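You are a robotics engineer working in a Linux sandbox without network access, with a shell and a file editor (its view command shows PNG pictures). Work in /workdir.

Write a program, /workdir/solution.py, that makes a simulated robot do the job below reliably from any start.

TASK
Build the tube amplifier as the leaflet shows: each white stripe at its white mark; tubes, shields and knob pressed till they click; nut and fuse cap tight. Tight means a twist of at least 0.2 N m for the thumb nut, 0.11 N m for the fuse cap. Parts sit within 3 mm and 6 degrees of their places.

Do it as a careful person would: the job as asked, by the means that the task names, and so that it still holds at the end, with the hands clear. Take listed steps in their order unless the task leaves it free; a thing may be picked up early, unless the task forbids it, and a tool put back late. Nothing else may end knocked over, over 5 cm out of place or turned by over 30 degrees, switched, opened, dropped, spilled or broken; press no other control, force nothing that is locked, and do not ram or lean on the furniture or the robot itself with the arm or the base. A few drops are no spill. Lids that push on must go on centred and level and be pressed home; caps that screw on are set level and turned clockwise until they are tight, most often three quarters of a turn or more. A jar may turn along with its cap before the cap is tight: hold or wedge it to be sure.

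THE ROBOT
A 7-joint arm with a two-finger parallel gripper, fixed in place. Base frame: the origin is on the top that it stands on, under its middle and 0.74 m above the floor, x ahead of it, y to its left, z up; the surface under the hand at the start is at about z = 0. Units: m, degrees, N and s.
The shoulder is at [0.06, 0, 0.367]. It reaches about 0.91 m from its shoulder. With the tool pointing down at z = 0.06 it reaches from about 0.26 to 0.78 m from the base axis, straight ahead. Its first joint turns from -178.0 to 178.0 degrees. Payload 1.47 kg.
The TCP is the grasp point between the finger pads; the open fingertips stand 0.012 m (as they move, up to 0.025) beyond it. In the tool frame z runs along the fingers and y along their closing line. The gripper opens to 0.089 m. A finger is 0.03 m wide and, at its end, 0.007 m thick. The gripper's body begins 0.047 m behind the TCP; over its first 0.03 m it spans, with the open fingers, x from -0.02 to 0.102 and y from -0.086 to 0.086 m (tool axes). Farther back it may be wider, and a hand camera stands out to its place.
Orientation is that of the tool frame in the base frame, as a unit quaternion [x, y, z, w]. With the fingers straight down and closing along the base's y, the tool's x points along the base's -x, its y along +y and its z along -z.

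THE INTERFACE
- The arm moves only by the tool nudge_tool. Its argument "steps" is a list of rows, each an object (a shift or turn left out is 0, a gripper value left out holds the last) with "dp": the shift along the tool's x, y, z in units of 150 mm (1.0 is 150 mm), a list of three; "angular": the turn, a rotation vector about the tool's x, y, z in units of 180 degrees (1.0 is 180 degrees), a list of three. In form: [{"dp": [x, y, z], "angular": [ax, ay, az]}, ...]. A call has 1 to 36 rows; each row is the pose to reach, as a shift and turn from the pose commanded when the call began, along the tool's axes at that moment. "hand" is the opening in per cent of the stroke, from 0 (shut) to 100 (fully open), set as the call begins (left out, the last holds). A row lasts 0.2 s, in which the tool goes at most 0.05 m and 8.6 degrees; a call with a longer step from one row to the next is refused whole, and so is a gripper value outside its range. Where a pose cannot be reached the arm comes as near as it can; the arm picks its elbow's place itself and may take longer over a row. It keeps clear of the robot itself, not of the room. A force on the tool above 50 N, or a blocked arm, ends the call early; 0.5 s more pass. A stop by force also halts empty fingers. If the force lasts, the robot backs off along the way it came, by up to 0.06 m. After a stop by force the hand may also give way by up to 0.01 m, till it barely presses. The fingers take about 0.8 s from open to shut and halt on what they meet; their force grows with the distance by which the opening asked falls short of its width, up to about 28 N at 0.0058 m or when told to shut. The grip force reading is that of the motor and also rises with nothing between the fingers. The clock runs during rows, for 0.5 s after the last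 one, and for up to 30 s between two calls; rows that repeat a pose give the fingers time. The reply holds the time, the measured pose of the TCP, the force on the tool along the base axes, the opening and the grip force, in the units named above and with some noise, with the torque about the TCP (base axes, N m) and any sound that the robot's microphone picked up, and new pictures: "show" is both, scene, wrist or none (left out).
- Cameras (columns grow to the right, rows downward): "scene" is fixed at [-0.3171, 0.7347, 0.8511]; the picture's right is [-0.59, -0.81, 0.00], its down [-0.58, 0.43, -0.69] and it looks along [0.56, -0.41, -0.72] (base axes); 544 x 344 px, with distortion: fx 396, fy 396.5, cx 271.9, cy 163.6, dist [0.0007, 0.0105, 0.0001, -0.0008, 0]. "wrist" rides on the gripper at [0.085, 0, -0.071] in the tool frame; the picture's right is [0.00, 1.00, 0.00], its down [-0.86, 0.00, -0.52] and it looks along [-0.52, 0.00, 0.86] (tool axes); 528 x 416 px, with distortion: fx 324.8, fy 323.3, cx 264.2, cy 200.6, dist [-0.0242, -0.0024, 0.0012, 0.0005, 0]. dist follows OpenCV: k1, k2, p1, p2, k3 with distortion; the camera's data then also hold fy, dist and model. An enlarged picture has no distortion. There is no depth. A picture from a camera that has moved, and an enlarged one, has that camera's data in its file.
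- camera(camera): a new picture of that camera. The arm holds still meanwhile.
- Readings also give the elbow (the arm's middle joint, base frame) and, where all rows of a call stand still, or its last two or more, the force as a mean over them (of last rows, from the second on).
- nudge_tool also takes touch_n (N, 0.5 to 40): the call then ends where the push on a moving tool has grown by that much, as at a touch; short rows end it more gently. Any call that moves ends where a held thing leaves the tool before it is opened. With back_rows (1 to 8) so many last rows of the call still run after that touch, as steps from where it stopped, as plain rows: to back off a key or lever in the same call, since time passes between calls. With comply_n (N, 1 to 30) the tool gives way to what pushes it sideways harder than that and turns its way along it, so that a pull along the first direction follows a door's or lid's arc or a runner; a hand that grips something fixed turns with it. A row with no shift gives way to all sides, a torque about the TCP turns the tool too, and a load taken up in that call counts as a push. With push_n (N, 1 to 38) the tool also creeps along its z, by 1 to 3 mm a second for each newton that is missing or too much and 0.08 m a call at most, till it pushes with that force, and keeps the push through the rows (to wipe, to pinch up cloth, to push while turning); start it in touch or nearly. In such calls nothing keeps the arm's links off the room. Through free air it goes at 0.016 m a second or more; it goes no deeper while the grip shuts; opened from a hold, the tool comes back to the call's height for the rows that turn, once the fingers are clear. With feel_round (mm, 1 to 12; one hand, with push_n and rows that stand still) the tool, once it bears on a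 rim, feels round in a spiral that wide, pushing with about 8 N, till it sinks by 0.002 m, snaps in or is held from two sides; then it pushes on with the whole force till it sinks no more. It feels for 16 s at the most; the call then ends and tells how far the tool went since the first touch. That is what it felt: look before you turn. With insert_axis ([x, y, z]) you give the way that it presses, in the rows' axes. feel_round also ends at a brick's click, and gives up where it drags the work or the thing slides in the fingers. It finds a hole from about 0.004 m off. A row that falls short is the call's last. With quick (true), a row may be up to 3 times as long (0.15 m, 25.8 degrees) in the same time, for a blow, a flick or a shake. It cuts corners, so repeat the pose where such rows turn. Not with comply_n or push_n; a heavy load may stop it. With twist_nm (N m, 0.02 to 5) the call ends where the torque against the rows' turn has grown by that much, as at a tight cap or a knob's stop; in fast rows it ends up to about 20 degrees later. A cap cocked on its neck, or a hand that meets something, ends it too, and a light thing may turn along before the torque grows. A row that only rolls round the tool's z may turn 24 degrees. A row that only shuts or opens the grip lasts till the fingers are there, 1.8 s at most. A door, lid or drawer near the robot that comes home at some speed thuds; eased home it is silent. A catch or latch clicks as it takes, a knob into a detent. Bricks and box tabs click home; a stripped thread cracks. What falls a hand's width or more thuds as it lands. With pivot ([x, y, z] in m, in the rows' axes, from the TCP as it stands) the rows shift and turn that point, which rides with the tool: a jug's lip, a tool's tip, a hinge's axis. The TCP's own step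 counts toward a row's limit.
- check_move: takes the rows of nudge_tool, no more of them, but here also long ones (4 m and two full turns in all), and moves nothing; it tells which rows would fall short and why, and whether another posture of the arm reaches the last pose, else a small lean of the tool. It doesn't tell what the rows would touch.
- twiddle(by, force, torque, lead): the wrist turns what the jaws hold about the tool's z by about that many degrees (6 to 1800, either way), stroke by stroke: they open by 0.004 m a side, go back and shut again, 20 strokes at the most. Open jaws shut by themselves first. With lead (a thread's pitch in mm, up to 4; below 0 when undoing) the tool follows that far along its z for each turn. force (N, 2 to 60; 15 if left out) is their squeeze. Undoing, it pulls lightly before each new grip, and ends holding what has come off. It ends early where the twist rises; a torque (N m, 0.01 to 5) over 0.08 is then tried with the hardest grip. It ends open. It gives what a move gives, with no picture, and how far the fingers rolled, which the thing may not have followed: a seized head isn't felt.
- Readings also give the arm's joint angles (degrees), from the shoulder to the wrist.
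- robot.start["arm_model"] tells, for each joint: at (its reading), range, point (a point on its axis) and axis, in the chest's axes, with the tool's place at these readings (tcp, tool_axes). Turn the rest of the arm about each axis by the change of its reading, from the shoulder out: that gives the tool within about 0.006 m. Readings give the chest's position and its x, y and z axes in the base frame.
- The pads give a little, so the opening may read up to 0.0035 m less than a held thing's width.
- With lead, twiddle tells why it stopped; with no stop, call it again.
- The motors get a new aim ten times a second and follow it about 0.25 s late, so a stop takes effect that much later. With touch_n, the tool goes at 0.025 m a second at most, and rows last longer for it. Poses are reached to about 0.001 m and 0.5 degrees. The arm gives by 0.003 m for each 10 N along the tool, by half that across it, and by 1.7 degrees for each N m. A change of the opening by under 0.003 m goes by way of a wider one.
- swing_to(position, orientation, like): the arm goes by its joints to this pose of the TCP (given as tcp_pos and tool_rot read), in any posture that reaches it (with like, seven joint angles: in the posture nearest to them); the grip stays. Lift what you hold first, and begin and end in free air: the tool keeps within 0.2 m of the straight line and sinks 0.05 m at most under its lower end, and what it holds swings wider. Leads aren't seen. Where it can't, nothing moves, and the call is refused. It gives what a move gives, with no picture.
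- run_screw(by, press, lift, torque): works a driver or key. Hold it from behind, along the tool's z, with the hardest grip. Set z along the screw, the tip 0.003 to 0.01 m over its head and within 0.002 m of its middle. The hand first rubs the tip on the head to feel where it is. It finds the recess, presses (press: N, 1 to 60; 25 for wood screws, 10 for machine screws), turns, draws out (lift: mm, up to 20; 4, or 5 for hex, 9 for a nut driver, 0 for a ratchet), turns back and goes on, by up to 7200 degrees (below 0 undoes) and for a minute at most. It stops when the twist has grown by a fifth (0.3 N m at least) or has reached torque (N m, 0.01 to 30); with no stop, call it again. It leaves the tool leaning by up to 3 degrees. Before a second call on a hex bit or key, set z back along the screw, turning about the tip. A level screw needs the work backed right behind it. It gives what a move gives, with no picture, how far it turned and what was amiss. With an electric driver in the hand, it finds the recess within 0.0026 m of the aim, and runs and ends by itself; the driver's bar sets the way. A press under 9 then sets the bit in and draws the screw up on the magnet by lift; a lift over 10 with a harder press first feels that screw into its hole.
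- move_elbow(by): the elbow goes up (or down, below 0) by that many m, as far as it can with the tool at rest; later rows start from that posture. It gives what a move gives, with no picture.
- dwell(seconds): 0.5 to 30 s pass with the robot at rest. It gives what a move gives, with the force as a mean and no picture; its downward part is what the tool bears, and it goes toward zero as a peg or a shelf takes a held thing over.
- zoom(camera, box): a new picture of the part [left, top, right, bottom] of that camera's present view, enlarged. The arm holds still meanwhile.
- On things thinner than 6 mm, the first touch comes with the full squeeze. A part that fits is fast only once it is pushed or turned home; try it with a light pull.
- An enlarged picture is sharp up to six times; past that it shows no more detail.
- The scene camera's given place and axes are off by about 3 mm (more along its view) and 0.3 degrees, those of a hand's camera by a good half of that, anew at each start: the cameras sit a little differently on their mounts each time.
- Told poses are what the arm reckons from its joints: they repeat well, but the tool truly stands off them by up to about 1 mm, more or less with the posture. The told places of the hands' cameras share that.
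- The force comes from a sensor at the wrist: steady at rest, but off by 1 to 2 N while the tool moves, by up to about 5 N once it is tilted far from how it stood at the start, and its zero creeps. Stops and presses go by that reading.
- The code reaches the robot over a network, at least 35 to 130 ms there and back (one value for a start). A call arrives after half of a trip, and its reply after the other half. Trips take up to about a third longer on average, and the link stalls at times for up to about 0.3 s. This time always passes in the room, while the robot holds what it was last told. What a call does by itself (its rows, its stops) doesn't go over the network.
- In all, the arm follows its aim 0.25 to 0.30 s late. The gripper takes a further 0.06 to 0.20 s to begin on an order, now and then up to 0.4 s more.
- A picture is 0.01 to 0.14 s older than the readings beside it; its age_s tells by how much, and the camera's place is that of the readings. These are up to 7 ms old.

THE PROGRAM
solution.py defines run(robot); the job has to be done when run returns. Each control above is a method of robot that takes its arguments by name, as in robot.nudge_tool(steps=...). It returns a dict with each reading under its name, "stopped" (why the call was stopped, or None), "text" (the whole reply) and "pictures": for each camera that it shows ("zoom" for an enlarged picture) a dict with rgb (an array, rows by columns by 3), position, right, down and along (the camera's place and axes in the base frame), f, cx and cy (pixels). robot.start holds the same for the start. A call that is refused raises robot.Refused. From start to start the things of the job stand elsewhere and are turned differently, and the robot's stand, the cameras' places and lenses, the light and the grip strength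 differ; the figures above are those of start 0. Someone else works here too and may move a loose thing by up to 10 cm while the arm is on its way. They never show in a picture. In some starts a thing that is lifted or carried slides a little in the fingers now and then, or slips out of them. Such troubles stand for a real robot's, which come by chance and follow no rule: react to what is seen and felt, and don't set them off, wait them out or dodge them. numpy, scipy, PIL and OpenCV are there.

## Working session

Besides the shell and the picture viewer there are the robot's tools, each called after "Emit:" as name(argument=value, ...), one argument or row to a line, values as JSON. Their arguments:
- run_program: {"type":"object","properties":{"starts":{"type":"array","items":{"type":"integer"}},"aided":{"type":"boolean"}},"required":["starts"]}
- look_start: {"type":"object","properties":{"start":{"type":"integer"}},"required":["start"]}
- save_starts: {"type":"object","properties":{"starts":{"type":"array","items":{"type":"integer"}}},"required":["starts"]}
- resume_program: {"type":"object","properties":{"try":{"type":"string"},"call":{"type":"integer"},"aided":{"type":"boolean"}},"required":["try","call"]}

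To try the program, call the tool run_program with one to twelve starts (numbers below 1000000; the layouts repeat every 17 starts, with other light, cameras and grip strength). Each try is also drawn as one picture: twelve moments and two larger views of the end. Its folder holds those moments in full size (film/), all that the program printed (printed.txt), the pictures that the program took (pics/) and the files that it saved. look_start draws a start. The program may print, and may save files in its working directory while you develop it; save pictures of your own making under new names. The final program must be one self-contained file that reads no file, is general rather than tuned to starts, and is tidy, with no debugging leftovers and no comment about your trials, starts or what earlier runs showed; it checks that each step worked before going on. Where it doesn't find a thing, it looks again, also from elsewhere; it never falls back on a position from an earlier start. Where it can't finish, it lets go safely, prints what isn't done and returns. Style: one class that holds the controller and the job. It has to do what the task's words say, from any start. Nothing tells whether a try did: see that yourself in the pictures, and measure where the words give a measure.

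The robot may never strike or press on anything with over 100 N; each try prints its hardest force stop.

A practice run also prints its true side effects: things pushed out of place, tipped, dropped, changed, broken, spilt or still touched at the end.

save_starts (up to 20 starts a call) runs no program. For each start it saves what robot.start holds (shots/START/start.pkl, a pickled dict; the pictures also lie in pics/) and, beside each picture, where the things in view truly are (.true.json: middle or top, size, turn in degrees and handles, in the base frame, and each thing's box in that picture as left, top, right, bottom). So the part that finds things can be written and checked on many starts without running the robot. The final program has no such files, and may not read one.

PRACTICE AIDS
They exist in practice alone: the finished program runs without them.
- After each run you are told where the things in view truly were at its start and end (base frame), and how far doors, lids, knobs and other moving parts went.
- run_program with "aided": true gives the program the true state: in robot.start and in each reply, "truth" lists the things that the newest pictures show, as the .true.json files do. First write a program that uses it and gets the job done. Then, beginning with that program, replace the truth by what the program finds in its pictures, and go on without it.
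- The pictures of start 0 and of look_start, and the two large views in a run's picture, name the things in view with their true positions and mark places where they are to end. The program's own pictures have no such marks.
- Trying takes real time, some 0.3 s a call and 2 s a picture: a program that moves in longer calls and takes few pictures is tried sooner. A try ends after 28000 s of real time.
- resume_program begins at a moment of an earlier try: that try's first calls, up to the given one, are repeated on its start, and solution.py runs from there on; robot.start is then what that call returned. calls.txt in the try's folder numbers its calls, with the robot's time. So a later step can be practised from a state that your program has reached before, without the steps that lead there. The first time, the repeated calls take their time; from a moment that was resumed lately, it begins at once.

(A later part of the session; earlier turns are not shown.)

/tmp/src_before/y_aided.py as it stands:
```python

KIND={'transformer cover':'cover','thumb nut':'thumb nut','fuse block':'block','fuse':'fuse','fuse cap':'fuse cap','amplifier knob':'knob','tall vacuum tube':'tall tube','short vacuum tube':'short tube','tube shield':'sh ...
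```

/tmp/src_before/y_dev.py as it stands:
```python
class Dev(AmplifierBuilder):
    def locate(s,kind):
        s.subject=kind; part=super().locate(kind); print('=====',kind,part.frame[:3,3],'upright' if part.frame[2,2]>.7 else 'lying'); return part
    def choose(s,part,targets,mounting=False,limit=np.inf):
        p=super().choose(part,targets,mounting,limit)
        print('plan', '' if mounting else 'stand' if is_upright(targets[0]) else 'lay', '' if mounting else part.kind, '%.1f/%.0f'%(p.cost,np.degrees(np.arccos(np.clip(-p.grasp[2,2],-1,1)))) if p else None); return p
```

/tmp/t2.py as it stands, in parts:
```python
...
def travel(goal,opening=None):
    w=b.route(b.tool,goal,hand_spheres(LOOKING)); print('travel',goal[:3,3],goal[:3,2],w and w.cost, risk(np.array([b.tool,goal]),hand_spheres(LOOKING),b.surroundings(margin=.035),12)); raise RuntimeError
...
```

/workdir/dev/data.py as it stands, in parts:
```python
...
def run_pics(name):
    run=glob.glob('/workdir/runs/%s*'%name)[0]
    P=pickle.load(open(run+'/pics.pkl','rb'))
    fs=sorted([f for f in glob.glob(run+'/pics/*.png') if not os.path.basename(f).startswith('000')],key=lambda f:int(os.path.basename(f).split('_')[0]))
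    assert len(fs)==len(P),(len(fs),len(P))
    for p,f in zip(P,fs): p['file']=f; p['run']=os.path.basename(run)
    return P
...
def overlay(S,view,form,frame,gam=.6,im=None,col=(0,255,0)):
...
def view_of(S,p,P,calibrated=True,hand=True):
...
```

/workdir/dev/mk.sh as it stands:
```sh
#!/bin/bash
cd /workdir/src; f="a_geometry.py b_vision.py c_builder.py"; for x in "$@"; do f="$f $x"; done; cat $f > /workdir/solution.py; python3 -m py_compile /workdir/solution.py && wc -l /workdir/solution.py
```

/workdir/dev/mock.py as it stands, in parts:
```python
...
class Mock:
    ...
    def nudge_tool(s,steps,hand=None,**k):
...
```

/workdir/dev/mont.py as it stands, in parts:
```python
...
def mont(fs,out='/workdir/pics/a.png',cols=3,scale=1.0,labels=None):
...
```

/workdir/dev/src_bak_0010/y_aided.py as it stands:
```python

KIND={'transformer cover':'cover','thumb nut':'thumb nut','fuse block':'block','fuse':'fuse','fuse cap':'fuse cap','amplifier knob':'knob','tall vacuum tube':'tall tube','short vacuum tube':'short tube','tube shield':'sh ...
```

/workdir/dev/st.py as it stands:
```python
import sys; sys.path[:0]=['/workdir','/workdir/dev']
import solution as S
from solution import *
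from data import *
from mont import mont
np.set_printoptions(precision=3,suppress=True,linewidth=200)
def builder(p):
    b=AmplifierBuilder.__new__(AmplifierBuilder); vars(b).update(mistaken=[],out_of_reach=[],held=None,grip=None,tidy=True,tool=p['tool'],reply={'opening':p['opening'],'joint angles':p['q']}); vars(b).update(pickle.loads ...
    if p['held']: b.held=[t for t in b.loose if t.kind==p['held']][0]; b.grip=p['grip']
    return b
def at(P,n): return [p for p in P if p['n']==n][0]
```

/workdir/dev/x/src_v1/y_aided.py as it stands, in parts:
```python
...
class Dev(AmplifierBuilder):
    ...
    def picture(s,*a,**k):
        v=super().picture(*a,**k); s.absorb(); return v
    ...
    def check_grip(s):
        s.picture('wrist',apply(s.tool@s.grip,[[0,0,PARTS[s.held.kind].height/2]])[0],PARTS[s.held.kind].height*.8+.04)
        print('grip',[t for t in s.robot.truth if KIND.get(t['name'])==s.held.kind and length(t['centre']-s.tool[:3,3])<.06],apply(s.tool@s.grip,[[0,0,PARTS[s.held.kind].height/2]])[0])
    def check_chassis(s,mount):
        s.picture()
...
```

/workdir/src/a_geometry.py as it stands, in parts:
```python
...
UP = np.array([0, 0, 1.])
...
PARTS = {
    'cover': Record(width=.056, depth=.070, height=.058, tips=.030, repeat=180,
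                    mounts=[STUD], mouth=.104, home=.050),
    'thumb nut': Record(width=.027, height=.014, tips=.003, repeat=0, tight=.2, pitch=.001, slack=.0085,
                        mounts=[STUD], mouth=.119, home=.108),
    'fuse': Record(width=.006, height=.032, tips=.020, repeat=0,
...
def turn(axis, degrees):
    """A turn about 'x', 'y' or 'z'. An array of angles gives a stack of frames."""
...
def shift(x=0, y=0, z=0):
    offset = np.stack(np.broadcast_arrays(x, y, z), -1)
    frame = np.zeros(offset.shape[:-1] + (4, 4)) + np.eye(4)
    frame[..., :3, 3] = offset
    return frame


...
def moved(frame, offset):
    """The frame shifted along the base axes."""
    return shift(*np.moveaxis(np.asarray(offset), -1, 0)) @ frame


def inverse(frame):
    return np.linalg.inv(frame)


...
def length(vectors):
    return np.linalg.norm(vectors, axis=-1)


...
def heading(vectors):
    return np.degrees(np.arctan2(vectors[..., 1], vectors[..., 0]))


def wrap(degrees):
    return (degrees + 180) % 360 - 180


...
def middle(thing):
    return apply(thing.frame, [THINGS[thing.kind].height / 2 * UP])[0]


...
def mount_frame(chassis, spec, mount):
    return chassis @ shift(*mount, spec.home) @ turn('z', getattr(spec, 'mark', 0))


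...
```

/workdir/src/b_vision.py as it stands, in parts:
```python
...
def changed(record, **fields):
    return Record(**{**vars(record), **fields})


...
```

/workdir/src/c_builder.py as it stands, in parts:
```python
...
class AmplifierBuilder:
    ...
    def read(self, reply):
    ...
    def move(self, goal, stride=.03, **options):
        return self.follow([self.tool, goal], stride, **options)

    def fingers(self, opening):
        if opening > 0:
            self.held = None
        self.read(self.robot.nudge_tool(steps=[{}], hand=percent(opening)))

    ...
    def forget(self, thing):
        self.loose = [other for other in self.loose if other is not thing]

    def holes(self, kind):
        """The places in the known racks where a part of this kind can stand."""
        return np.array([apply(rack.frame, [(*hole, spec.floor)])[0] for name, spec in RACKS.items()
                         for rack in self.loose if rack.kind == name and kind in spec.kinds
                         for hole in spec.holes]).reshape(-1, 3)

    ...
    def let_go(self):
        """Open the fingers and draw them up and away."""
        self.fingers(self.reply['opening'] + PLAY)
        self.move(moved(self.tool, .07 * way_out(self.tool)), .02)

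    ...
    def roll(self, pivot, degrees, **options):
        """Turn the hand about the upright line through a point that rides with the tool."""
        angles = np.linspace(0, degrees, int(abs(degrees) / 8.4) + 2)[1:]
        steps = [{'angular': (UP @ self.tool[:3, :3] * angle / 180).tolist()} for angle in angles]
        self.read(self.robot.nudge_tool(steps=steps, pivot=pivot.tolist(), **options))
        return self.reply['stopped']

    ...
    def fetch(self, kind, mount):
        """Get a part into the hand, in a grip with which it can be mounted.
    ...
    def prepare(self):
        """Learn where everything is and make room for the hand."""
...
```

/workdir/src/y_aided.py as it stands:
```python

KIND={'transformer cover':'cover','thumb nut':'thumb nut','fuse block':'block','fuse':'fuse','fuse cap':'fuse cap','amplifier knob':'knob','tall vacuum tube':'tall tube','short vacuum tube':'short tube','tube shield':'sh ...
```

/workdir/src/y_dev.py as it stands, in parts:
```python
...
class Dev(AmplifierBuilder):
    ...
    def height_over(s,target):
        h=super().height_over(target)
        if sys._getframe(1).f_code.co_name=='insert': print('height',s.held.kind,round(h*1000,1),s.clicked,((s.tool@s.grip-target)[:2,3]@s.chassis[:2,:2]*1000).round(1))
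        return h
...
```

```bash
cd /workdir; grep -n "plan stand tall tube 2.2" runs/031_start142/log.txt; awk '/plan stand tall tube 2.2/{f=1} f{print; n++} n>42{exit}' runs/031_start142/log.txt | cut -c1-260; cat dev/data.py; cat dev/mont.py; ls runs/031_start142 runs/031_start142/film
```

```text
481:plan stand tall tube 2.2/65
plan stand tall tube 2.2/65
402 set_aside/take/travel 1 {'hand': 52.81} t667 p 575.5 77.7 116.1 F -0.2 0.5 -0.1 Mz -0.02 o46.7 q 10 28 -1 117 1 35 98 
403 take/travel/swing 0  t669 p 629.4 127.5 115.7 F -0.5 -1.0 0.5 Mz -0.05 o46.7 q 16 62 -2 55 -4 89 146 
404 set_aside/take/check_place zoom
check_place tall tube [0.3408 0.6414] like 0.85 moved [-0.7 -0.5  0. ] axis [0.68 0.73 0.  ]
405 require_reach/can_follow/ask check ['every row is in reach']
406 set_aside/take/grasp 1  t671 p 619.5 120.9 93.4 F -0.2 -1.0 0.5 Mz -0.07 o46.7 q 16 61 -2 61 -4 84 146 
407 set_aside/take/grasp 14 {'touch_n': 5} t674 p 593.5 108.0 35.8 F -0.1 -1.1 0.6 Mz -0.08 o46.7 q 16 60 -3 73 -3 73 146 
408 take/grasp/fingers 1 {'hand': 0.0} t676 p 593.5 108.1 35.9 F -0.4 -0.8 1.0 Mz -0.07 o35.5 q 16 60 -3 73 -3 73 146 
409 set_aside/take/lift 5  t678 p 597.6 103.2 68.7 F -0.4 -1.3 -0.2 Mz -0.08 o35.5 q 15 57 -3 73 -3 76 145 
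410 set_aside/take/lift 2  t679 p 605.4 98.5 124.6 F -0.2 -1.2 -0.1 Mz -0.09 o35.5 q 14 53 -2 71 -4 83 145 
411 set_aside/put_down/travel 2  t680 p 605.1 97.8 169.5 F -0.2 -1.1 0.1 Mz -0.08 o35.5 q 14 49 -2 70 -4 87 144 
412 put_down/travel/swing 0  t684 p 448.4 182.7 169.1 F 1.7 -3.2 -2.0 Mz -0.35 o35.5 q 9 52 0 80 27 108 22 
413 set_aside/put_down/check_grip zoom
check_grip tall tube [-0.9  0.   2.2] [ 0.  -1.6  0. ]
check_grip stripe 161.1 0.10
414 require_reach/can_follow/ask check ['every row is in reach']
415 set_aside/put_down/insert 2  t686 p 449.3 182.7 109.2 F 1.7 -3.0 -2.1 Mz -0.32 o35.5 q 9 58 0 79 27 102 20 
416 set_aside/put_down/insert 1  t686 p 448.7 182.8 100.6 F 1.9 -3.0 -1.9 Mz -0.32 o35.5 q 10 59 0 78 26 102 20 
417 set_aside/put_down/insert 12 {'touch_n': 4} t689 p 449.4 182.7 90.7 F 1.6 -3.0 -1.1 Mz -0.31 o35.5 q 10 60 0 78 26 101 20 ['stopped in row 8: the force on the tool changed by as much a']
height tall tube 10.6 False [-0.2  0.5]
418 set_aside/put_down/insert 3 {'push_n': 8, 'feel_round': 3} t706 p 448.4 182.4 87.9 F 2.5 -3.5 5.3 Mz -0.31 o35.5 q 9 60 1 79 27 100 20 ['the tool went since the first touch: [-0.0011, -0.0003, -0.0026]']
height tall tube 7.7 False [ 0.2 -0. ]
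419 set_aside/put_down/insert 3 {'push_n': 12, 'feel_round': 3} t716 p 447.9 177.7 81.3 F 1.7 -3.7 -0.4 Mz -0.39 o35.2 q 8 63 1 76 26 102 20 ['the tool went since the first touch: [-0.0004, -0.0045, -0.0067]', 'stopped in row 3: it sank and bears again, or is 
height tall tube 1.8 False [5.5 0.8]
420 put_down/let_go/fingers 1 {'hand': 53.03} t717 p 447.8 177.7 81.3 F 1.7 -3.3 -1.7 Mz -0.36 o47.3 q 8 63 1 76 26 102 20 
421 set_aside/put_down/let_go 4  t719 p 446.9 178.6 151.2 F 1.5 -3.2 -2.0 Mz -0.37 o47.3 q 8 53 2 80 26 106 23 
422 measure/look_at/travel 2 {'hand': 78.65} t720 p 447.0 178.1 204.8 F 1.9 -3.1 -1.9 Mz -0.32 o70.0 q 7 48 2 82 27 111 25 
423 look_at/travel/swing 0  t722 p 468.7 173.5 205.4 F -0.5 0.2 -0.3 Mz -0.01 o70.0 q 23 5 0 132 0 42 38 
424 measure/look_at/travel 1  t723 p 470.7 174.7 165.9 F -0.2 0.1 -0.7 Mz -0.03 o70.0 q 23 11 0 133 0 36 38 
425 locate/inspect/measure zoom
426 measure/look_at/travel 1 {'hand': 78.65} t724 p 470.2 174.4 165.6 F -0.3 0.2 -0.3 Mz -0.02 o70.0 q 23 11 0 133 0 36 38 
427 look_at/travel/swing 0  t728 p 408.5 220.1 166.0 F -0.4 0.3 -0.3 Mz -0.02 o70.0 q 24 6 9 141 -2 34 -86 
428 locate/inspect/measure zoom
measure tall tube [0.171  0.4315] like 0.47 moved [-3.5  0.3  0. ] axis [ 0.03 -0.    1.  ]
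429 sweep/look_at/travel 3 {'hand': 78.65} t729 p 359.6 308.8 175.4 F -0.6 0.4 0.6 Mz -0.04 o70.0 q 31 8 15 136 -3 37 -72 
430 inspect/search/sweep camera
431 sweep/look_at/travel 1 {'hand': 78.65} t730 p 359.6 308.8 176.9 F -0.5 0.2 -0.4 Mz -0.02 o70.0 q 31 7 15 136 -3 37 -72 
432 look_at/travel/swing 0  t732 p 402.9 220.0 175.8 F -0.4 0.2 -0.1 Mz -0.02 o70.0 q 29 3 3 141 0 36 -132 
433 inspect/search/sweep camera
434 sweep/look_at/travel 2 {'hand': 78.65} t734 p 402.5 260.6 176.4 F -0.1 0.4 -0.2 Mz -0.02 o70.0 q 32 7 5 137 -1 36 -127 
435 inspect/search/sweep camera
436 sweep/look_at/travel 1 {'hand': 78.65} t735 p 402.9 260.6 176.7 F -0.3 0.3 -0.2 Mz -0.01 o70.0 q 32 7 5 137 -1 36 -127 
import pickle,glob,cv2,numpy as np,json,os,sys
def run_pics(name):
    run=glob.glob('/workdir/runs/%s*'%name)[0]
    P=pickle.load(open(run+'/pics.pkl','rb'))
    fs=sorted([f for f in glob.glob(run+'/pics/*.png') if not os.path.basename(f).startswith('000')],key=lambda f:int(os.path.basename(f).split('_')[0]))
    assert len(fs)==len(P),(len(fs),len(P))
    for p,f in zip(P,fs): p['file']=f; p['run']=os.path.basename(run)
    return P
def picture(p): return {**p['pic'],'rgb':cv2.imread(p['file'])[...,::-1].copy()}
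def allpics(pattern='016_*'):
    return [p for r in sorted(glob.glob('/workdir/runs/'+pattern)) if os.path.exists(r+'/pics.pkl') for p in run_pics(os.path.basename(r))]
def overlay(S,view,form,frame,gam=.6,im=None,col=(0,255,0)):
    if im is None:
        rgb=np.exp(view.tone[...,2:]+np.dstack([view.tone[...,0],0*view.limit,view.tone[...,1]]))-8; im=(255*(rgb/np.percentile(rgb,99.5)).clip(0,1)**gam).astype(np.uint8)[...,::-1].copy()
        im[view.limit<.01]//=2; im[...,0][view.limit<.01]+=60
    if form is None: return im
    e=S.apply(S.inverse(frame),[view.frame[:3,3]])[0]
    if form.is_round: frame=frame@S.turn('z',S.heading(e)); e=S.apply(S.inverse(frame),[view.frame[:3,3]])[0]
    p,t,n1,n2=np.split(form.edges,4,1); ok=(S.dot(e-p,n1)>0)|(S.dot(e-p,n2)>0); t=S.unit(t)*.0008
    a=S.project(view,S.apply(frame,p-t))[0]; b=S.project(view,S.apply(frame,p+t))[0]
    for u,v in zip(a[ok],b[ok]):
        if np.abs(u).max()<5000: cv2.line(im,tuple(np.int32(u*16)),tuple(np.int32(v*16)),col,1,cv2.LINE_AA,4)
    return im
_wood={}
def view_of(S,p,P,calibrated=True,hand=True):
    if p['run'] not in _wood and 'mount' in p: _wood[p['run']]=pickle.loads([x for x in P if x['run']==p['run']][-1]['state'])['wood']
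    if p['run'] not in _wood:
        q=[x for x in P if x['run']==p['run'] and x['camera']=='wrist'][0]; v=S.make_view(picture(q),S.told_frame(q['pic']),(0,0)); st=pickle.loads(q['state'])
        g=S.apply(st['table'],[[x,y,0] for x in np.arange(-.45,.45,.01) for y in np.arange(-.2,.2,.01)])
        c=S.sample(v.tone,S.project(v,g)[0],np.nan); c=c[np.isfinite(c[:,0])]; c=c[c[:,1]<np.percentile(c[:,1],50)]; _wood[p['run']]=np.median(c,0)[:2]
    cal=pickle.load(open('/workdir/dev/cal.pkl','rb')).get(p['run']) if calibrated and p['camera']=='wrist' else None
    F=S.told_frame(p['pic'])
    if p['camera']=='wrist': F=p['tool']@(p['mount'] if 'mount' in p else S.shift(.085,0,-.071)@S.turn('y',-31.17)@S.turn('z',90)@(cal[0] if cal else np.eye(4)))
    v=S.make_view(picture(p),F,_wood[p['run']])
    if p['camera']=='wrist' and hand: S.mask_hand(v,p['tool'],p['opening'])
    return v

def subject_truth(S,p,v,k=None):
    k=k or p['subject']; c=[t for t in p['truth'] if S.KIND.get(t['name'])==k]
    if not c: return None
    if p['held']: return min(c,key=lambda t:S.length(t['centre']-p['tool'][:3,3]))
    return min(c,key=lambda t:S.length(S.project(v,[t['centre']])[0][0]-v.size/2))
import cv2,glob,sys,numpy as np,os
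GAM=float(os.environ.get("G",1))
def mont(fs,out='/workdir/pics/a.png',cols=3,scale=1.0,labels=None):
    ims=[cv2.imread(f) if isinstance(f,str) else np.ascontiguousarray(f) for f in fs]
    H=max(i.shape[0] for i in ims);W=max(i.shape[1] for i in ims)
    o=[]
    for k,(f,i) in enumerate(zip(fs,ims)):
        i=cv2.copyMakeBorder(i,0,H-i.shape[0],0,W-i.shape[1],0)
        if GAM!=1: i=(255*(i/255.)**GAM).astype(np.uint8)
        if scale!=1: i=cv2.resize(i,None,fx=scale,fy=scale,interpolation=cv2.INTER_AREA)
        t=labels[k] if labels else (os.path.basename(f)[:-4] if isinstance(f,str) else '')
        cv2.putText(i,str(t),(3,14),0,0.45,(0,255,255),1); o.append(i)
    while len(o)%cols:o.append(o[0]*0)
    cv2.imwrite(out,np.vstack([np.hstack(o[i:i+cols]) for i in range(0,len(o),cols)]))
if __name__=='__main__':
    run=glob.glob('/workdir/runs/%s*'%sys.argv[1])[0]
    ids=[]
    for t in sys.argv[2].split(','):
        if '-' in t: a,b=t.split('-'); ids+=range(int(a),int(b)+1)
        else: ids.append(int(t))
    fs=[f for i in ids for f in sorted(glob.glob(run+'/pics/%03d_*.png'%i))]
    mont(fs,cols=int(sys.argv[3]) if len(sys.argv)>3 else 3,scale=float(sys.argv[4]) if len(sys.argv)>4 else 1)
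runs/031_start142:
calls.txt
film
film.png
log.txt
pics
pics.pkl
printed.txt
solution.py

runs/031_start142/film:
00_0s.png
01_34s.png
02_73s.png
03_162s.png
04_245s.png
05_390s.png
06_536s.png
07_786s.png
08_919s.png
09_1131s.png
10_1332s.png
11_1611s.png
```

```bash
cd /workdir; dev/mk.sh y_aided.py; cat > dev/x/t1.py <<'E'
from st import *
P=run_pics('031_start142')
ims=[];L=[]
for n in (413,425,428):
    p=at(P,n); v=view_of(S,p,P,hand=not p['held']); b=builder(p)
    ims.append(overlay(S,v,None,None)); L.append(n)
    for t in p['truth']:
        if 'tall' in t['name'] or 'holder' in t['name']: print(n,t['name'],np.array(t['centre']),t.get('tilt'),t.get('turn'),{k:v for k,v in t.items() if k not in('name','centre','box','size')})
    for t in b.loose:
        if t.kind in('holder','tall tube'): print('  mine',t.kind,middle(t),heading(t.frame[:3,0]))
    if p['held']: print('held', middle(changed(b.held,frame=p['tool']@p['grip'])), (p['tool']@p['grip'])[:3,2]); print(b.holes('tall tube'))
p=P[3]
for t in p['truth']:
    if 'holder' in t['name']: print(t)
mont(ims,labels=L)
E
PYTHONPATH=dev python3 dev/x/t1.py
```

```text
1974 /workdir/solution.pyTraceback (most recent call last):
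  File "/workdir/dev/x/t1.py", line 1, in <module>
    from st import *
  File "/workdir/dev/st.py", line 2, in <module>
    import solution as S
  File "/workdir/solution.py", line 11, in <module>
    import cv2
ModuleNotFoundError: No module named 'cv2'
```

View /workdir/pics/a.png

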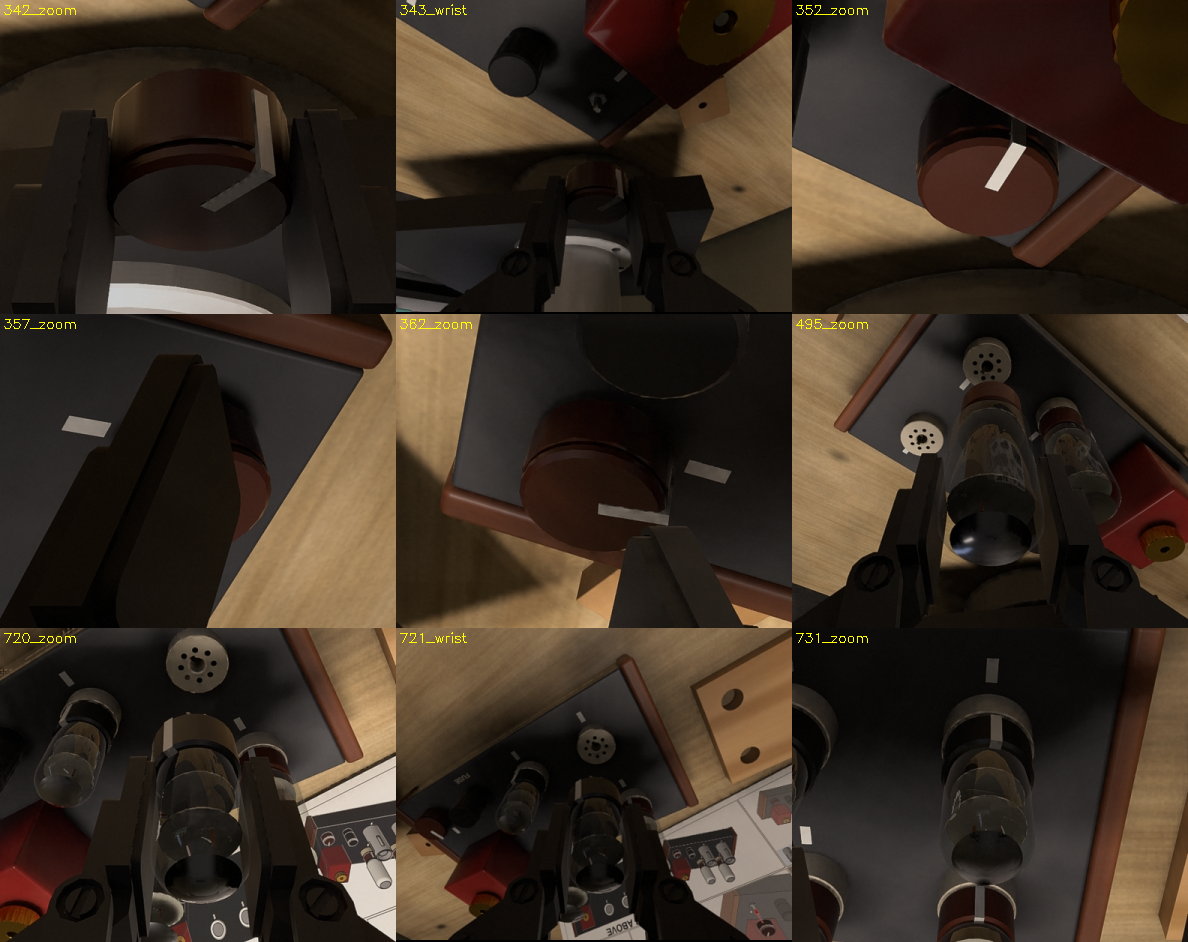

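```bash
cd /workdir; cp dev/x/t1.py dev/t1.py; python3 dev/t1.py
```

```text
413 tall vacuum tube [0.431 0.189 0.144] 0 None {'yaw': -105.0, 'tilt': 0, 'foot_top_z': [0.094, 0.195]}
413 tall vacuum tube [ 0.347 -0.098  0.102] 0 None {'yaw': -136.0, 'tilt': 0, 'foot_top_z': [0.051, 0.152]}
413 tube holder [0.479 0.197 0.009] 0 None {'yaw': -126.0, 'tilt': 0, 'foot_top_z': [0.0, 0.018]}
  mine holder [0.48  0.196 0.009] 53.631758666020446
  mine tall tube [0.575 0.093 0.018] 46.92309287291369
held [0.431 0.189 0.145] [-0.001  0.003  1.   ]
[[0.487 0.148 0.005]
 [0.431 0.189 0.005]
 [0.529 0.204 0.005]
 [0.473 0.245 0.005]]
425 tall vacuum tube [0.434 0.182 0.058] 13 None {'yaw': -100.0, 'tilt': 13, 'foot_top_z': [0.004, 0.112]}
425 tall vacuum tube [ 0.347 -0.098  0.102] 0 None {'yaw': -136.0, 'tilt': 0, 'foot_top_z': [0.051, 0.152]}
425 tube holder [0.492 0.191 0.009] 0 None {'yaw': -121.0, 'tilt': 0, 'foot_top_z': [0.0, 0.018]}
  mine holder [0.48  0.196 0.009] 53.631758666020446
  mine tall tube [0.429 0.184 0.055] 149.2177070926502
428 tall vacuum tube [0.434 0.182 0.058] 13 None {'yaw': -100.0, 'tilt': 13, 'foot_top_z': [0.004, 0.112]}
428 tall vacuum tube [ 0.347 -0.098  0.102] 0 None {'yaw': -136.0, 'tilt': 0, 'foot_top_z': [0.051, 0.152]}
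428 tube holder [0.492 0.191 0.009] 0 None {'yaw': -121.0, 'tilt': 0, 'foot_top_z': [0.0, 0.018]}
  mine holder [0.48  0.196 0.009] 53.631758666020446
  mine tall tube [0.429 0.184 0.055] 149.2177070926502
{'name': 'tube holder', 'centre': [0.48, 0.197, 0.009], 'size': [0.124, 0.124, 0.018], 'yaw': -126.0, 'tilt': 0, 'foot_top_z': [0.0, 0.018]}
```

View /workdir/pics/a.png

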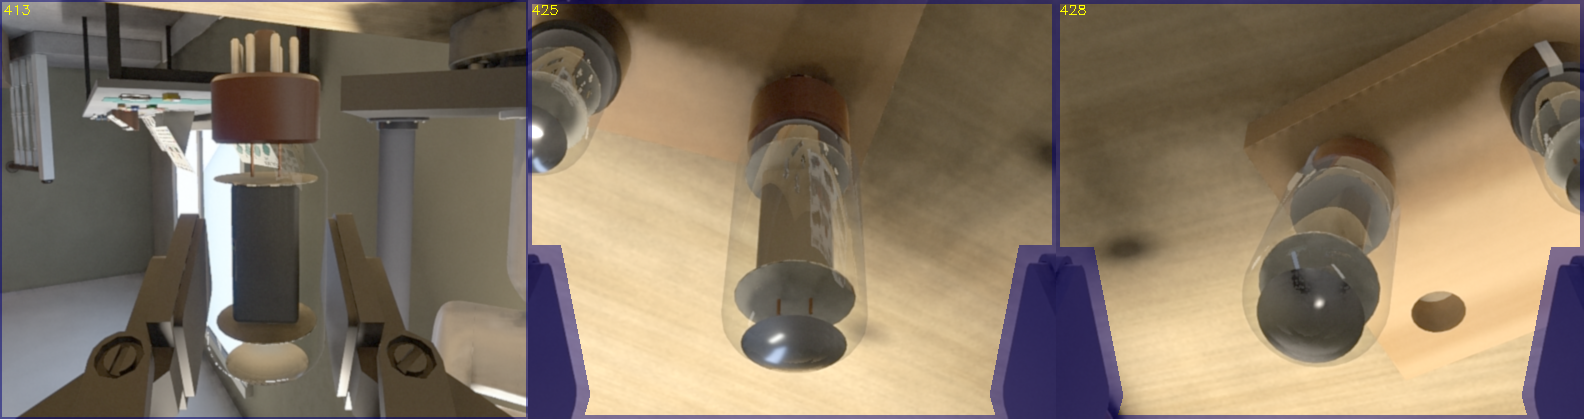

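```bash
cd /workdir; cat > src/y_exp.py <<'E'

class Dev(Dev):
    def tr(s,label):
        s.picture(); c=[t for t in s.robot.truth if KIND.get(t['name'])==s.kind]; ch=[t for t in s.robot.truth if 'chassis' in t['name'] or t['name']=='amplifier']
        if c:
            t=min(c,key=lambda t:length(np.array(t['centre'])-s.tool[:3,3]))
            print('All',label,'yaw',wrap(t['yaw']-heading(s.chassis[:3,0])).round(1),'hand',wrap(heading((s.tool@s.g)[:3,0])-heading(s.t0[:3,0])).round(1),t['centre'],t['tilt'],'h',((s.tool@s.g)[2,3]-s.t0[2,3]).round(4),[(c['centre'],c['yaw']) for c in ch])
    def spin_by(s,deg,n):
        out=[]
        for _ in range(n):
            axis=shift(*(s.tool@s.g)[:2,3]); s.cmd=axis@turn('z',deg)@inverse(axis)@s.tool
            pivot=s.g[:3,3]; s.roll(pivot,deg); out.append((round(wrap(heading((s.tool@s.g)[:3,0])-heading(s.t0[:3,0])),1),s.reply['moment'][2]))
        print('spin',*[f'{a}:{b}' for a,b in out])
    def down(s,h,yaw,touch=4):
        s.move(moved(s.t0@turn('z',yaw),h*UP)@inverse(s.g),.002,touch_n=touch); print('down',h,yaw,s.height_over(s.t0).round(4),s.reply['stopped'],s.clicked,s.reply['contact_force'])
    def ready(s,kind,mount,yaw):
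        s.kind=kind; spec=PARTS[kind]
        while not s.fetch(kind,mount): pass
        plan=s.plan; t=mount_frame(s.chassis,spec,mount)@plan.turn
        s.travel(moved(t,plan.rise*UP)@inverse(s.grip)); s.check_grip(); s.check_chassis([s.picture()])
        s.t0=mount_frame(s.chassis,spec,mount); s.g=s.grip; s.clicked=False
        s.move(moved(s.t0@turn('z',yaw),.018*UP)@inverse(s.g)); s.tr('over')
    def pull(s):
        s.fingers(0); out=[]
        for _ in range(14):
            s.move(moved(s.tool,.001*UP)); out.append(f"{1000*((s.tool@s.g)[2,3]-s.t0[2,3]):.1f}:{s.reply['contact_force'][2]}")
        print('pull',*out); s.tr('pulled')
    def finish(s,mount):
        part=s.part; s.held=part
        s.clicked=False; s.down(.005,0); s.down(-.002,0,12); s.tr('again'); s.let_go(); s.forget(part); s.fitted.append(changed(part,frame=s.t0,floor=.05,fallen=False,mount=mount))
    def build(s):
        s.prepare()
        m=PARTS['knob'].mounts[0]; s.ready('knob',m,15); s.part=s.held
        s.down(.005,15); s.tr('part'); s.spin_by(-2,5); s.tr('turned'); s.spin_by(2,5); s.down(-.002,15); s.tr('home'); s.spin_by(-2,8); s.tr('turned'); s.fingers(.045); s.tr('open'); s.pull(); s.finish(m)
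        m=PARTS['tall tube'].mounts[0]; s.ready('tall tube',m,0); s.part=s.held
        s.down(.006,0); s.tr('part'); s.spin_by(1.5,8); s.tr('plus'); s.spin_by(-1.5,16); s.tr('minus'); s.spin_by(1.5,11); s.tr('five')
        s.move(moved(s.tool,-.008*UP),.002,touch_n=8); print(s.clicked); s.tr('home'); s.spin_by(-1.5,7); s.tr('turned'); s.fingers(.047); s.tr('open'); s.pull(); s.finish(m)
        m=PARTS['short tube'].mounts[1]; s.ready('short tube',m,13); s.part=s.held
        s.down(-.002,13,3); s.tr('rest')
        for k in range(8):
            steps=[{'angular':(UP@s.tool[:3,:3]*a/180).tolist()} for a in (-1,-2,-3)]
            s.read(s.robot.nudge_tool(steps=steps,pivot=s.g[:3,3].tolist(),push_n=4,insert_axis=(-UP@s.tool[:3,:3]).tolist())); print(s.reply['contact_force'],s.clicked); s.tr('push')
            if s.clicked: break
        s.let_go(); s.tr('end')
E
dev/mk.sh y_aided.py y_dev.py y_exp.py z_log.py
```

```text
2093 /workdir/solution.py
```

Emit:
run_program(
  starts=[136,138],
  aided=true,
)

```text
start 136: the program ran to its end; ended at 314 s after 271 calls; force stops 0; side effects: none; picture: runs/032_start136/film.png
truly, at the start (base frame, m): amplifier chassis middle [0.233, 0.184, 0.06], turned -87.0 degrees; transformer cover middle [0.38, -0.014, 0.029], turned 85.0 degrees; tall vacuum tube middle [0.339, 0.482, 0.056], turned -97.0 degrees; tall vacuum tube middle [0.157, 0.433, 0.017], turned 83.0 degrees; short vacuum tube middle [0.313, 0.417, 0.042], turned -87.0 degrees; short vacuum tube middle [0.133, 0.564, 0.037], turned -153.0 degrees; tube shield middle [0.342, 0.583, 0.039], turned 92.0 degrees; tube shield middle [0.457, 0.631, 0.039], turned -106.0 degrees; thumb nut middle [0.28, -0.239, 0.007], turned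 95.0 degrees; fuse cap middle [0.256, -0.151, 0.013], turned -167.0 degrees; amplifier knob middle [0.282, -0.012, 0.009], turned 125.0 degrees; leaflet middle [0.545, 0.209, 0.133], turned -91.0 degrees; tube holder middle [0.294, 0.463, 0.009], turned -112.0 degrees
truly, at the end (base frame, m): amplifier chassis middle [0.234, 0.184, 0.06], turned -87.0 degrees; transformer cover middle [0.38, -0.014, 0.029], turned 85.0 degrees; fuse middle [0.249, -0.096, 0.016], turned -88.0 degrees; tall vacuum tube middle [0.275, 0.202, 0.102], turned -77.0 degrees; tall vacuum tube middle [0.157, 0.433, 0.017], turned 83.0 degrees; short vacuum tube middle [0.193, 0.27, 0.088], turned -85.0 degrees; short vacuum tube middle [0.133, 0.564, 0.037], turned -153.0 degrees; tube shield middle [0.342, 0.583, 0.039], turned 92.0 degrees; tube shield middle [0.457, 0.631, 0.039], turned -106.0 degrees; thumb nut middle [0.28, -0.239, 0.007], turned 95.0 degrees; fuse cap middle [0.256, -0.151, 0.013], turned -167.0 degrees; amplifier knob middle [0.194, 0.078, 0.063], turned -90.0 degrees; tube holder middle [0.293, 0.462, 0.009], turned -113.0 degrees; leaflet middle [0.545, 0.209, 0.133], turned -91.0 degrees; fuse block middle [0.249, -0.096, 0.007], turned -88.0 degrees
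All over yaw 14.8 hand 14.9 [0.192, 0.076, 0.08] 0 h 0.0185 [([0.233, 0.184, 0.06], -87.0)]
All part yaw 14.8 hand 15.0 [0.193, 0.076, 0.073] 0 h 0.0116 [([0.233, 0.184, 0.06], -87.0)]
All turned yaw 4.8 hand 5.0 [0.193, 0.075, 0.073] 1 h 0.0122 [([0.233, 0.184, 0.06], -87.0)]
All home yaw 14.8 hand 15.0 [0.192, 0.076, 0.073] 0 h 0.012 [([0.233, 0.184, 0.06], -87.0)]
All turned yaw -1.2 hand -0.9 [0.192, 0.075, 0.073] 1 h 0.0125 [([0.233, 0.184, 0.06], -87.0)]
All open yaw -1.2 hand -0.8 [0.192, 0.075, 0.068] 23 h 0.0123 [([0.233, 0.184, 0.06], -87.0)]
All pulled yaw -1.2 hand -0.8 [0.193, 0.076, 0.082] 24 h 0.0259 [([0.233, 0.184, 0.06], -87.0)]
All again yaw -0.2 hand -0.4 [0.192, 0.076, 0.067] 22 h 0.0107 [([0.233, 0.184, 0.06], -87.0)]
All over yaw -0.2 hand 0.3 [0.274, 0.201, 0.119] 0 h 0.0183 [([0.233, 0.184, 0.06], -87.0)]
All part yaw -0.2 hand 0.3 [0.275, 0.202, 0.106] 0 h 0.0062 [([0.233, 0.184, 0.06], -87.0)]
All plus yaw 10.8 hand 11.7 [0.275, 0.202, 0.106] 0 h 0.0059 [([0.233, 0.184, 0.06], -87.0)]
All minus yaw -12.2 hand -11.9 [0.275, 0.202, 0.106] 0 h 0.0059 [([0.233, 0.184, 0.06], -87.0)]
cpu 37 MB 436 calls 271 pics 62 robot time 313.8

start 138: the program ran to its end; ended at 466 s after 359 calls; force stops 0; side effects: none; picture: runs/032_start138/film.png
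truly, at the start (base frame, m): amplifier chassis middle [0.231, -0.11, 0.06], turned -130.0 degrees; transformer cover middle [0.406, -0.151, 0.029], turned -50.0 degrees; fuse middle [0.107, -0.406, 0.016], turned -161.0 degrees; tall vacuum tube middle [0.571, 0.194, 0.017], turned -95.0 degrees; tall vacuum tube middle [0.337, 0.167, 0.017], turned 57.0 degrees; short vacuum tube middle [0.473, -0.085, 0.037], turned 62.0 degrees; short vacuum tube middle [0.299, 0.123, 0.037], turned 139.0 degrees; tube shield middle [0.622, 0.057, 0.039], turned -149.0 degrees; tube shield middle [0.453, 0.205, 0.039], turned 51.0 degrees; thumb nut middle [0.104, -0.284, 0.007], turned 58.0 degrees; fuse cap middle [0.214, -0.352, 0.013], turned 50.0 degrees; amplifier knob middle [-0.022, -0.347, 0.009], turned 81.0 degrees; fuse block middle [0.107, -0.406, 0.007], turned -161.0 degrees; leaflet middle [0.504, -0.268, 0.133], turned -135.0 degrees
truly, at the end (base frame, m): amplifier chassis middle [0.247, -0.12, 0.06], turned -120.0 degrees; transformer cover middle [0.406, -0.151, 0.029], turned -50.0 degrees; fuse middle [0.107, -0.406, 0.016], turned -161.0 degrees; tall vacuum tube middle [0.571, 0.194, 0.017], turned -95.0 degrees; tall vacuum tube middle [0.291, -0.127, 0.102], turned -108.0 degrees; short vacuum tube middle [0.473, -0.085, 0.037], turned 62.0 degrees; short vacuum tube middle [0.26, -0.026, 0.088], turned -108.0 degrees; tube shield middle [0.622, 0.057, 0.039], turned -149.0 degrees; tube shield middle [0.453, 0.205, 0.039], turned 51.0 degrees; thumb nut middle [0.104, -0.284, 0.007], turned 58.0 degrees; fuse cap middle [0.214, -0.352, 0.013], turned 50.0 degrees; amplifier knob middle [0.154, -0.186, 0.062], turned -119.0 degrees; tube holder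 middle [0.472, 0.057, 0.009], turned -134.0 degrees; leaflet middle [0.504, -0.268, 0.133], turned -135.0 degrees
All over yaw 15.5 hand 14.9 [0.154, -0.186, 0.079] 0 h 0.0172 [([0.247, -0.12, 0.06], -121.0)]
All part yaw 15.5 hand 15.0 [0.154, -0.186, 0.067] 0 h 0.0051 [([0.247, -0.12, 0.06], -121.0)]
All turned yaw 5.5 hand 5.1 [0.154, -0.186, 0.067] 0 h 0.0052 [([0.247, -0.12, 0.06], -121.0)]
All home yaw 16.5 hand 15.3 [0.154, -0.186, 0.065] 0 h 0.0035 [([0.247, -0.12, 0.06], -121.0)]
All turned yaw 0.5 hand -0.7 [0.154, -0.186, 0.065] 0 h 0.0034 [([0.247, -0.12, 0.06], -121.0)]
All open yaw 0.5 hand -0.7 [0.154, -0.186, 0.063] 0 h 0.0034 [([0.247, -0.12, 0.06], -121.0)]
All pulled yaw 0.5 hand -0.8 [0.154, -0.186, 0.078] 0 h 0.0181 [([0.247, -0.12, 0.06], -121.0)]
All again yaw 1.5 hand -0.2 [0.155, -0.186, 0.062] 0 h 0.0023 [([0.247, -0.12, 0.06], -121.0)]
All over yaw 1.1 hand -0.5 [0.291, -0.128, 0.12] 0 h 0.0187 [([0.247, -0.12, 0.06], -121.0)]
All part yaw 1.1 hand 0.1 [0.291, -0.127, 0.108] 1 h 0.0066 [([0.247, -0.12, 0.06], -121.0)]
All plus yaw 13.1 hand 12.3 [0.291, -0.127, 0.108] 0 h 0.0057 [([0.247, -0.12, 0.06], -121.0)]
All minus yaw -10.9 hand -11.7 [0.291, -0.127, 0.108] 0 h 0.0058 [([0.247, -0.12, 0.06], -121.0)]
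cpu 48 MB 423 calls 359 pics 81 robot time 466.2
```

```bash
cd /workdir; for s in 136 138; do grep -E "^(All|spin|down|pull|True|False|\[|plan)" runs/032_start$s/log.txt | sed 's/\[(\[.*//' | cut -c1-330; grep -E "snap|pop" runs/032_start$s/log.txt | cut -c1-250; echo; done
```

```text
plan   4.3/25
All over yaw 14.8 hand 14.9 [0.192, 0.076, 0.08] 0 h 0.0185 
down 0.005 15 0.0116 stopped in row 6: the force on the tool changed by as much as was asked; the commanded pose now lies on the row's line, as far along as the tool got False [0.9, 0.3, 0.5]
All part yaw 14.8 hand 15.0 [0.193, 0.076, 0.073] 0 h 0.0116 
spin 13.1:-0.01 11.0:0.0 8.9:0.0 7.3:-0.02 5.0:-0.03
All turned yaw 4.8 hand 5.0 [0.193, 0.075, 0.073] 1 h 0.0122 
spin 6.9:-0.02 9.2:-0.01 10.9:-0.02 13.1:-0.03 15.0:-0.03
down -0.002 15 0.012 stopped in row 2: the force on the tool changed by as much as was asked; the commanded pose now lies on the row's line, as far along as the tool got False [0.6, 0.9, 1.3]
All home yaw 14.8 hand 15.0 [0.192, 0.076, 0.073] 0 h 0.012 
spin 13.1:-0.02 11.1:-0.04 9.0:-0.03 7.0:-0.03 5.1:-0.03 2.9:-0.03 1.1:-0.02 -0.9:-0.02
All turned yaw -1.2 hand -0.9 [0.192, 0.075, 0.073] 1 h 0.0125 
All open yaw -1.2 hand -0.8 [0.192, 0.075, 0.068] 23 h 0.0123 
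pull 13.1:0.2 14.0:0.0 15.1:0.1 15.9:0.1 16.6:0.3 18.1:0.4 18.9:0.2 19.8:0.2 20.8:0.0 21.6:0.2 22.6:0.1 23.4:0.2 24.6:0.2 25.9:0.1
All pulled yaw -1.2 hand -0.8 [0.193, 0.076, 0.082] 24 h 0.0259 
down 0.005 0 0.0114 stopped in row 9: the force on the tool changed by as much as was asked; the commanded pose now lies on the row's line, as far along as the tool got False [-0.2, -0.5, 0.1]
down -0.002 0 0.0107 stopped in row 4: the force on the tool changed by as much as was asked; the commanded pose now lies on the row's line, as far along as the tool got False [0.1, -0.1, 0.5]
All again yaw -0.2 hand -0.4 [0.192, 0.076, 0.067] 22 h 0.0107 
plan   0.1/0
All over yaw -0.2 hand 0.3 [0.274, 0.201, 0.119] 0 h 0.0183 
down 0.006 0 0.0062 None False [-0.1, 0.8, -0.4]
All part yaw -0.2 hand 0.3 [0.275, 0.202, 0.106] 0 h 0.0062 
spin 1.3:0.0 3.0:0.0 4.6:0.0 5.9:0.0 7.3:0.01 9.0:0.01 10.3:0.01 11.7:0.0
All plus yaw 10.8 hand 11.7 [0.275, 0.202, 0.106] 0 h 0.0059 
spin 10.5:0.0 9.0:0.01 7.7:0.0 6.0:0.0 4.4:0.01 2.9:-0.01 1.3:0.0 -0.1:0.0 -1.7:0.01 -3.1:0.0 -4.6:0.0 -5.8:0.0 -7.6:0.0 -9.2:0.0 -10.2:0.0 -11.9:0.0
All minus yaw -12.2 hand -11.9 [0.275, 0.202, 0.106] 0 h 0.0059 
spin -10.7:0.0 -9.2:0.0 -7.8:0.0 -5.9:0.01 -4.4:0.01 -3.2:0.0 -1.4:0.01 -0.3:0.01 1.2:0.0 2.8:0.0 4.5:-0.01
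All five yaw 3.8 hand 4.5 [0.275, 0.202, 0.106] 0 h 0.0063 
True
All home yaw 3.8 hand 4.5 [0.275, 0.202, 0.102] 0 h 0.0016 
spin 4.4:0.71 2.6:0.55 1.1:0.58 -0.4:0.57 -2.2:0.53 -3.5:0.55 -5.3:0.52
All turned yaw 3.8 hand -5.3 [0.275, 0.202, 0.102] 0 h 0.0014 
All open yaw 3.8 hand -6.1 [0.275, 0.202, 0.102] 0 h 0.0026 
pull 2.6:0.0 2.6:-0.6 2.6:-3.4 5.9:-0.7 7.1:-0.5 8.1:-0.4 8.7:-0.4 9.7:-0.3 10.6:-0.4 12.2:-0.4 13.1:-0.6 13.9:-0.4 14.5:-0.4 15.5:-0.6
All pulled yaw 3.8 hand -6.0 [0.275, 0.202, 0.115] 0 h 0.0155 
down 0.005 0 0.0056 None False [-0.8, 1.8, 0.0]
down -0.002 0 0.0026 stopped in row 4: the force on the tool changed by as much as was asked; the commanded pose now lies on the row's line, as far along as the tool got True [-0.6, 5.7, -4.2]
All again yaw 9.8 hand 0.1 [0.275, 0.202, 0.102] 0 h 0.0026 
plan   0.0/0
All over yaw 9.1 hand 13.0 [0.193, 0.27, 0.106] 1 h 0.018 
down -0.002 13 0.0086 stopped in row 8: the force on the tool changed by as much as was asked; the commanded pose now lies on the row's line, as far along as the tool got False [1.6, 1.7, -0.2]
All rest yaw 9.1 hand 12.9 [0.193, 0.27, 0.097] 1 h 0.0086 
[2.1, 2.7, -0.5] False
All push yaw 6.1 hand 10.2 [0.193, 0.27, 0.093] 1 h 0.0051 
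[1.4, 2.4, 1.4] False
All push yaw 3.1 hand 7.0 [0.193, 0.27, 0.089] 1 h 0.0006 
[2.8, 0.3, 2.5] True
All push yaw 2.1 hand 4.7 [0.193, 0.27, 0.088] 0 h -0.0003 
All end yaw 2.1 hand 4.2 [0.193, 0.27, 0.088] 0 h 0.0694 
204  5 {'touch_n': 8} t249 p 274.2 201.9 131.9 F -0.6 1.1 -1.2 Mz 0.02 o35.2 q 43 -8 1 165 -1 23 -33 ['heard: snap', 'stopped in row 5: the force on the tool changed by as much a']
216 pull/fingers 1 {'hand': 0.0} t258 p 274.6 202.2 132.8 F -0.8 0.3 0.6 Mz 0.0 o35.2 q 41 -8 2 164 0 23 -23 ['heard: pop']
217 pull 1  t259 p 274.1 202.2 132.9 F -0.5 1.6 0.0 Mz -0.02 o35.2 q 41 -8 2 164 0 23 -23 ['heard: snap']
220 pull 1  t262 p 274.6 201.6 136.2 F -1.2 0.5 -0.7 Mz 0.0 o35.2 q 41 -8 2 164 0 24 -23 ['heard: pop']
233 finish/down 4 {'touch_n': 12} t274 p 274.4 202.2 132.9 F -0.6 5.7 -4.2 Mz -0.04 o35.2 q 42 -8 2 165 0 23 -29 ['heard: snap', 'stopped in row 4: the force on the tool changed by as much a']
267 _run_module_as_main 3 {'push_n': 4} t311 p 192.9 269.8 113.1 F 2.8 0.3 2.5 Mz 0.38 o27.3 q 64 -2 0 164 1 17 -91 ['heard: snap']

plan   1.5/16
All over yaw 15.5 hand 14.9 [0.154, -0.186, 0.079] 0 h 0.0172 
down 0.005 15 0.0051 None False [2.4, 0.1, 1.4]
All part yaw 15.5 hand 15.0 [0.154, -0.186, 0.067] 0 h 0.0051 
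spin 13.4:-0.01 11.1:-0.01 9.3:0.01 7.1:0.0 5.1:-0.01
All turned yaw 5.5 hand 5.1 [0.154, -0.186, 0.067] 0 h 0.0052 
spin 7.1:-0.01 9.0:-0.01 11.1:-0.01 13.2:0.0 14.9:-0.01
down -0.002 15 0.0035 stopped in row 3: the force on the tool changed by as much as was asked; the commanded pose now lies on the row's line, as far along as the tool got False [0.5, -0.1, 0.3]
All home yaw 16.5 hand 15.3 [0.154, -0.186, 0.065] 0 h 0.0035 
spin 13.1:0.0 11.2:-0.01 9.3:-0.01 7.0:0.01 5.0:0.0 3.0:0.0 1.1:0.0 -0.7:0.0
All turned yaw 0.5 hand -0.7 [0.154, -0.186, 0.065] 0 h 0.0034 
All open yaw 0.5 hand -0.7 [0.154, -0.186, 0.063] 0 h 0.0034 
pull 4.4:0.2 5.3:0.3 6.4:0.3 7.3:0.2 8.7:-0.9 9.7:-0.2 10.8:-0.4 11.5:0.2 12.6:0.1 13.5:0.3 14.8:0.2 15.8:0.4 16.9:-0.1 18.1:0.0
All pulled yaw 0.5 hand -0.8 [0.154, -0.186, 0.078] 0 h 0.0181 
down 0.005 0 0.0107 stopped in row 6: the force on the tool changed by as much as was asked; the commanded pose now lies on the row's line, as far along as the tool got False [1.8, 0.8, -0.3]
down -0.002 0 0.0023 stopped in row 7: the force on the tool changed by as much as was asked; the commanded pose now lies on the row's line, as far along as the tool got True [2.9, 0.1, 1.4]
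All again yaw 1.5 hand -0.2 [0.155, -0.186, 0.062] 0 h 0.0023 
plan stand tall tube 1.0/65
plan   0.3/8
All over yaw 1.1 hand -0.5 [0.291, -0.128, 0.12] 0 h 0.0187 
down 0.006 0 0.0066 None False [2.8, 0.5, 0.5]
All part yaw 1.1 hand 0.1 [0.291, -0.127, 0.108] 1 h 0.0066 
spin 1.6:-0.01 3.0:0.0 4.7:0.0 6.2:0.0 7.9:-0.01 9.4:0.01 10.8:0.02 12.3:0.0
All plus yaw 13.1 hand 12.3 [0.291, -0.127, 0.108] 0 h 0.0057 
spin 10.8:0.0 9.4:0.0 8.0:0.0 6.5:0.01 4.8:0.01 3.2:0.01 1.9:0.0 0.4:0.0 -1.1:0.01 -2.9:0.0 -4.0:0.01 -5.4:0.0 -7.0:0.01 -8.8:0.01 -10.2:0.01 -11.7:0.01
All minus yaw -10.9 hand -11.7 [0.291, -0.127, 0.108] 0 h 0.0058 
spin -10.4:0.0 -8.7:0.01 -7.1:0.01 -5.7:0.01 -4.3:0.0 -2.9:0.01 -1.3:0.0 0.1:0.01 2.0:0.0 3.3:0.01 4.8:0.01
All five yaw 6.1 hand 4.8 [0.291, -0.127, 0.108] 0 h 0.0059 
True
All home yaw 6.1 hand 4.8 [0.291, -0.127, 0.102] 0 h -0.0002 
spin 4.5:0.66 3.0:0.62 1.4:0.63 -0.0:0.61 -1.8:0.54 -3.7:0.57 -6.1:0.4
All turned yaw 6.1 hand -6.1 [0.291, -0.127, 0.102] 0 h -0.0002 
All open yaw 6.1 hand -5.7 [0.291, -0.127, 0.102] 0 h -0.0002 
pull 1.1:1.0 1.8:0.0 2.8:-0.2 4.3:0.0 6.1:-0.1 6.8:0.0 8.0:0.1 8.5:0.1 10.2:0.0 11.2:-0.4 11.9:-0.1 12.7:-0.1 13.5:-0.3 15.6:0.0
All pulled yaw 6.1 hand -5.7 [0.291, -0.127, 0.117] 0 h 0.0156 
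down 0.005 0 0.0043 None False [0.4, 1.4, 0.5]
down -0.002 0 0.0 stopped in row 4: the force on the tool changed by as much as was asked; the commanded pose now lies on the row's line, as far along as the tool got True [3.1, 3.5, -2.1]
All again yaw 11.1 hand -0.0 [0.291, -0.127, 0.102] 0 h 0.0 
plan   2.6/16
All over yaw 12.7 hand 12.8 [0.261, -0.026, 0.107] 1 h 0.0181 
down -0.002 13 -0.0003 stopped in row 11: the force on the tool changed by as much as was asked; the commanded pose now lies on the row's line, as far along as the tool got True [1.3, 0.9, -2.9]
All rest yaw 12.7 hand 13.3 [0.26, -0.026, 0.088] 0 h -0.0003 
[-1.8, 2.0, 4.2] True
All push yaw 12.7 hand 11.0 [0.26, -0.026, 0.088] 0 h -0.0004 
All end yaw 12.7 hand 10.1 [0.26, -0.026, 0.088] 0 h 0.0692 
179 finish/down 7 {'touch_n': 12} t252 p 156.4 -188.4 87.3 F 2.9 0.1 1.4 Mz -0.01 o31.7 q -60 0 -2 167 -5 30 -6 ['heard: snap', 'stopped in row 7: the force on the tool changed by as much a']
286  5 {'touch_n': 8} t385 p 292.9 -127.6 133.1 F 1.7 -0.9 -2.1 Mz 0.0 o36.0 q -27 -7 -2 162 -1 36 -2 ['heard: snap', 'stopped in row 5: the force on the tool changed by as much a']
299 pull 1  t396 p 292.5 -127.9 134.4 F 0.2 0.3 1.0 Mz 0.01 o35.3 q -27 -8 -2 162 1 36 5 ['heard: pop']
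315 finish/down 4 {'touch_n': 12} t412 p 292.3 -127.9 133.3 F 3.1 3.5 -2.1 Mz -0.1 o35.3 q -27 -8 -2 162 0 35 1 ['heard: snap', 'stopped in row 4: the force on the tool changed by as much a']
353 down 11 {'touch_n': 3} t462 p 262.7 -22.4 117.3 F 1.3 0.9 -2.9 Mz 0.05 o27.2 q -1 -14 2 173 -21 33 -32 ['heard: snap', 'stopped in row 11: the force on the tool changed by as much ']
```

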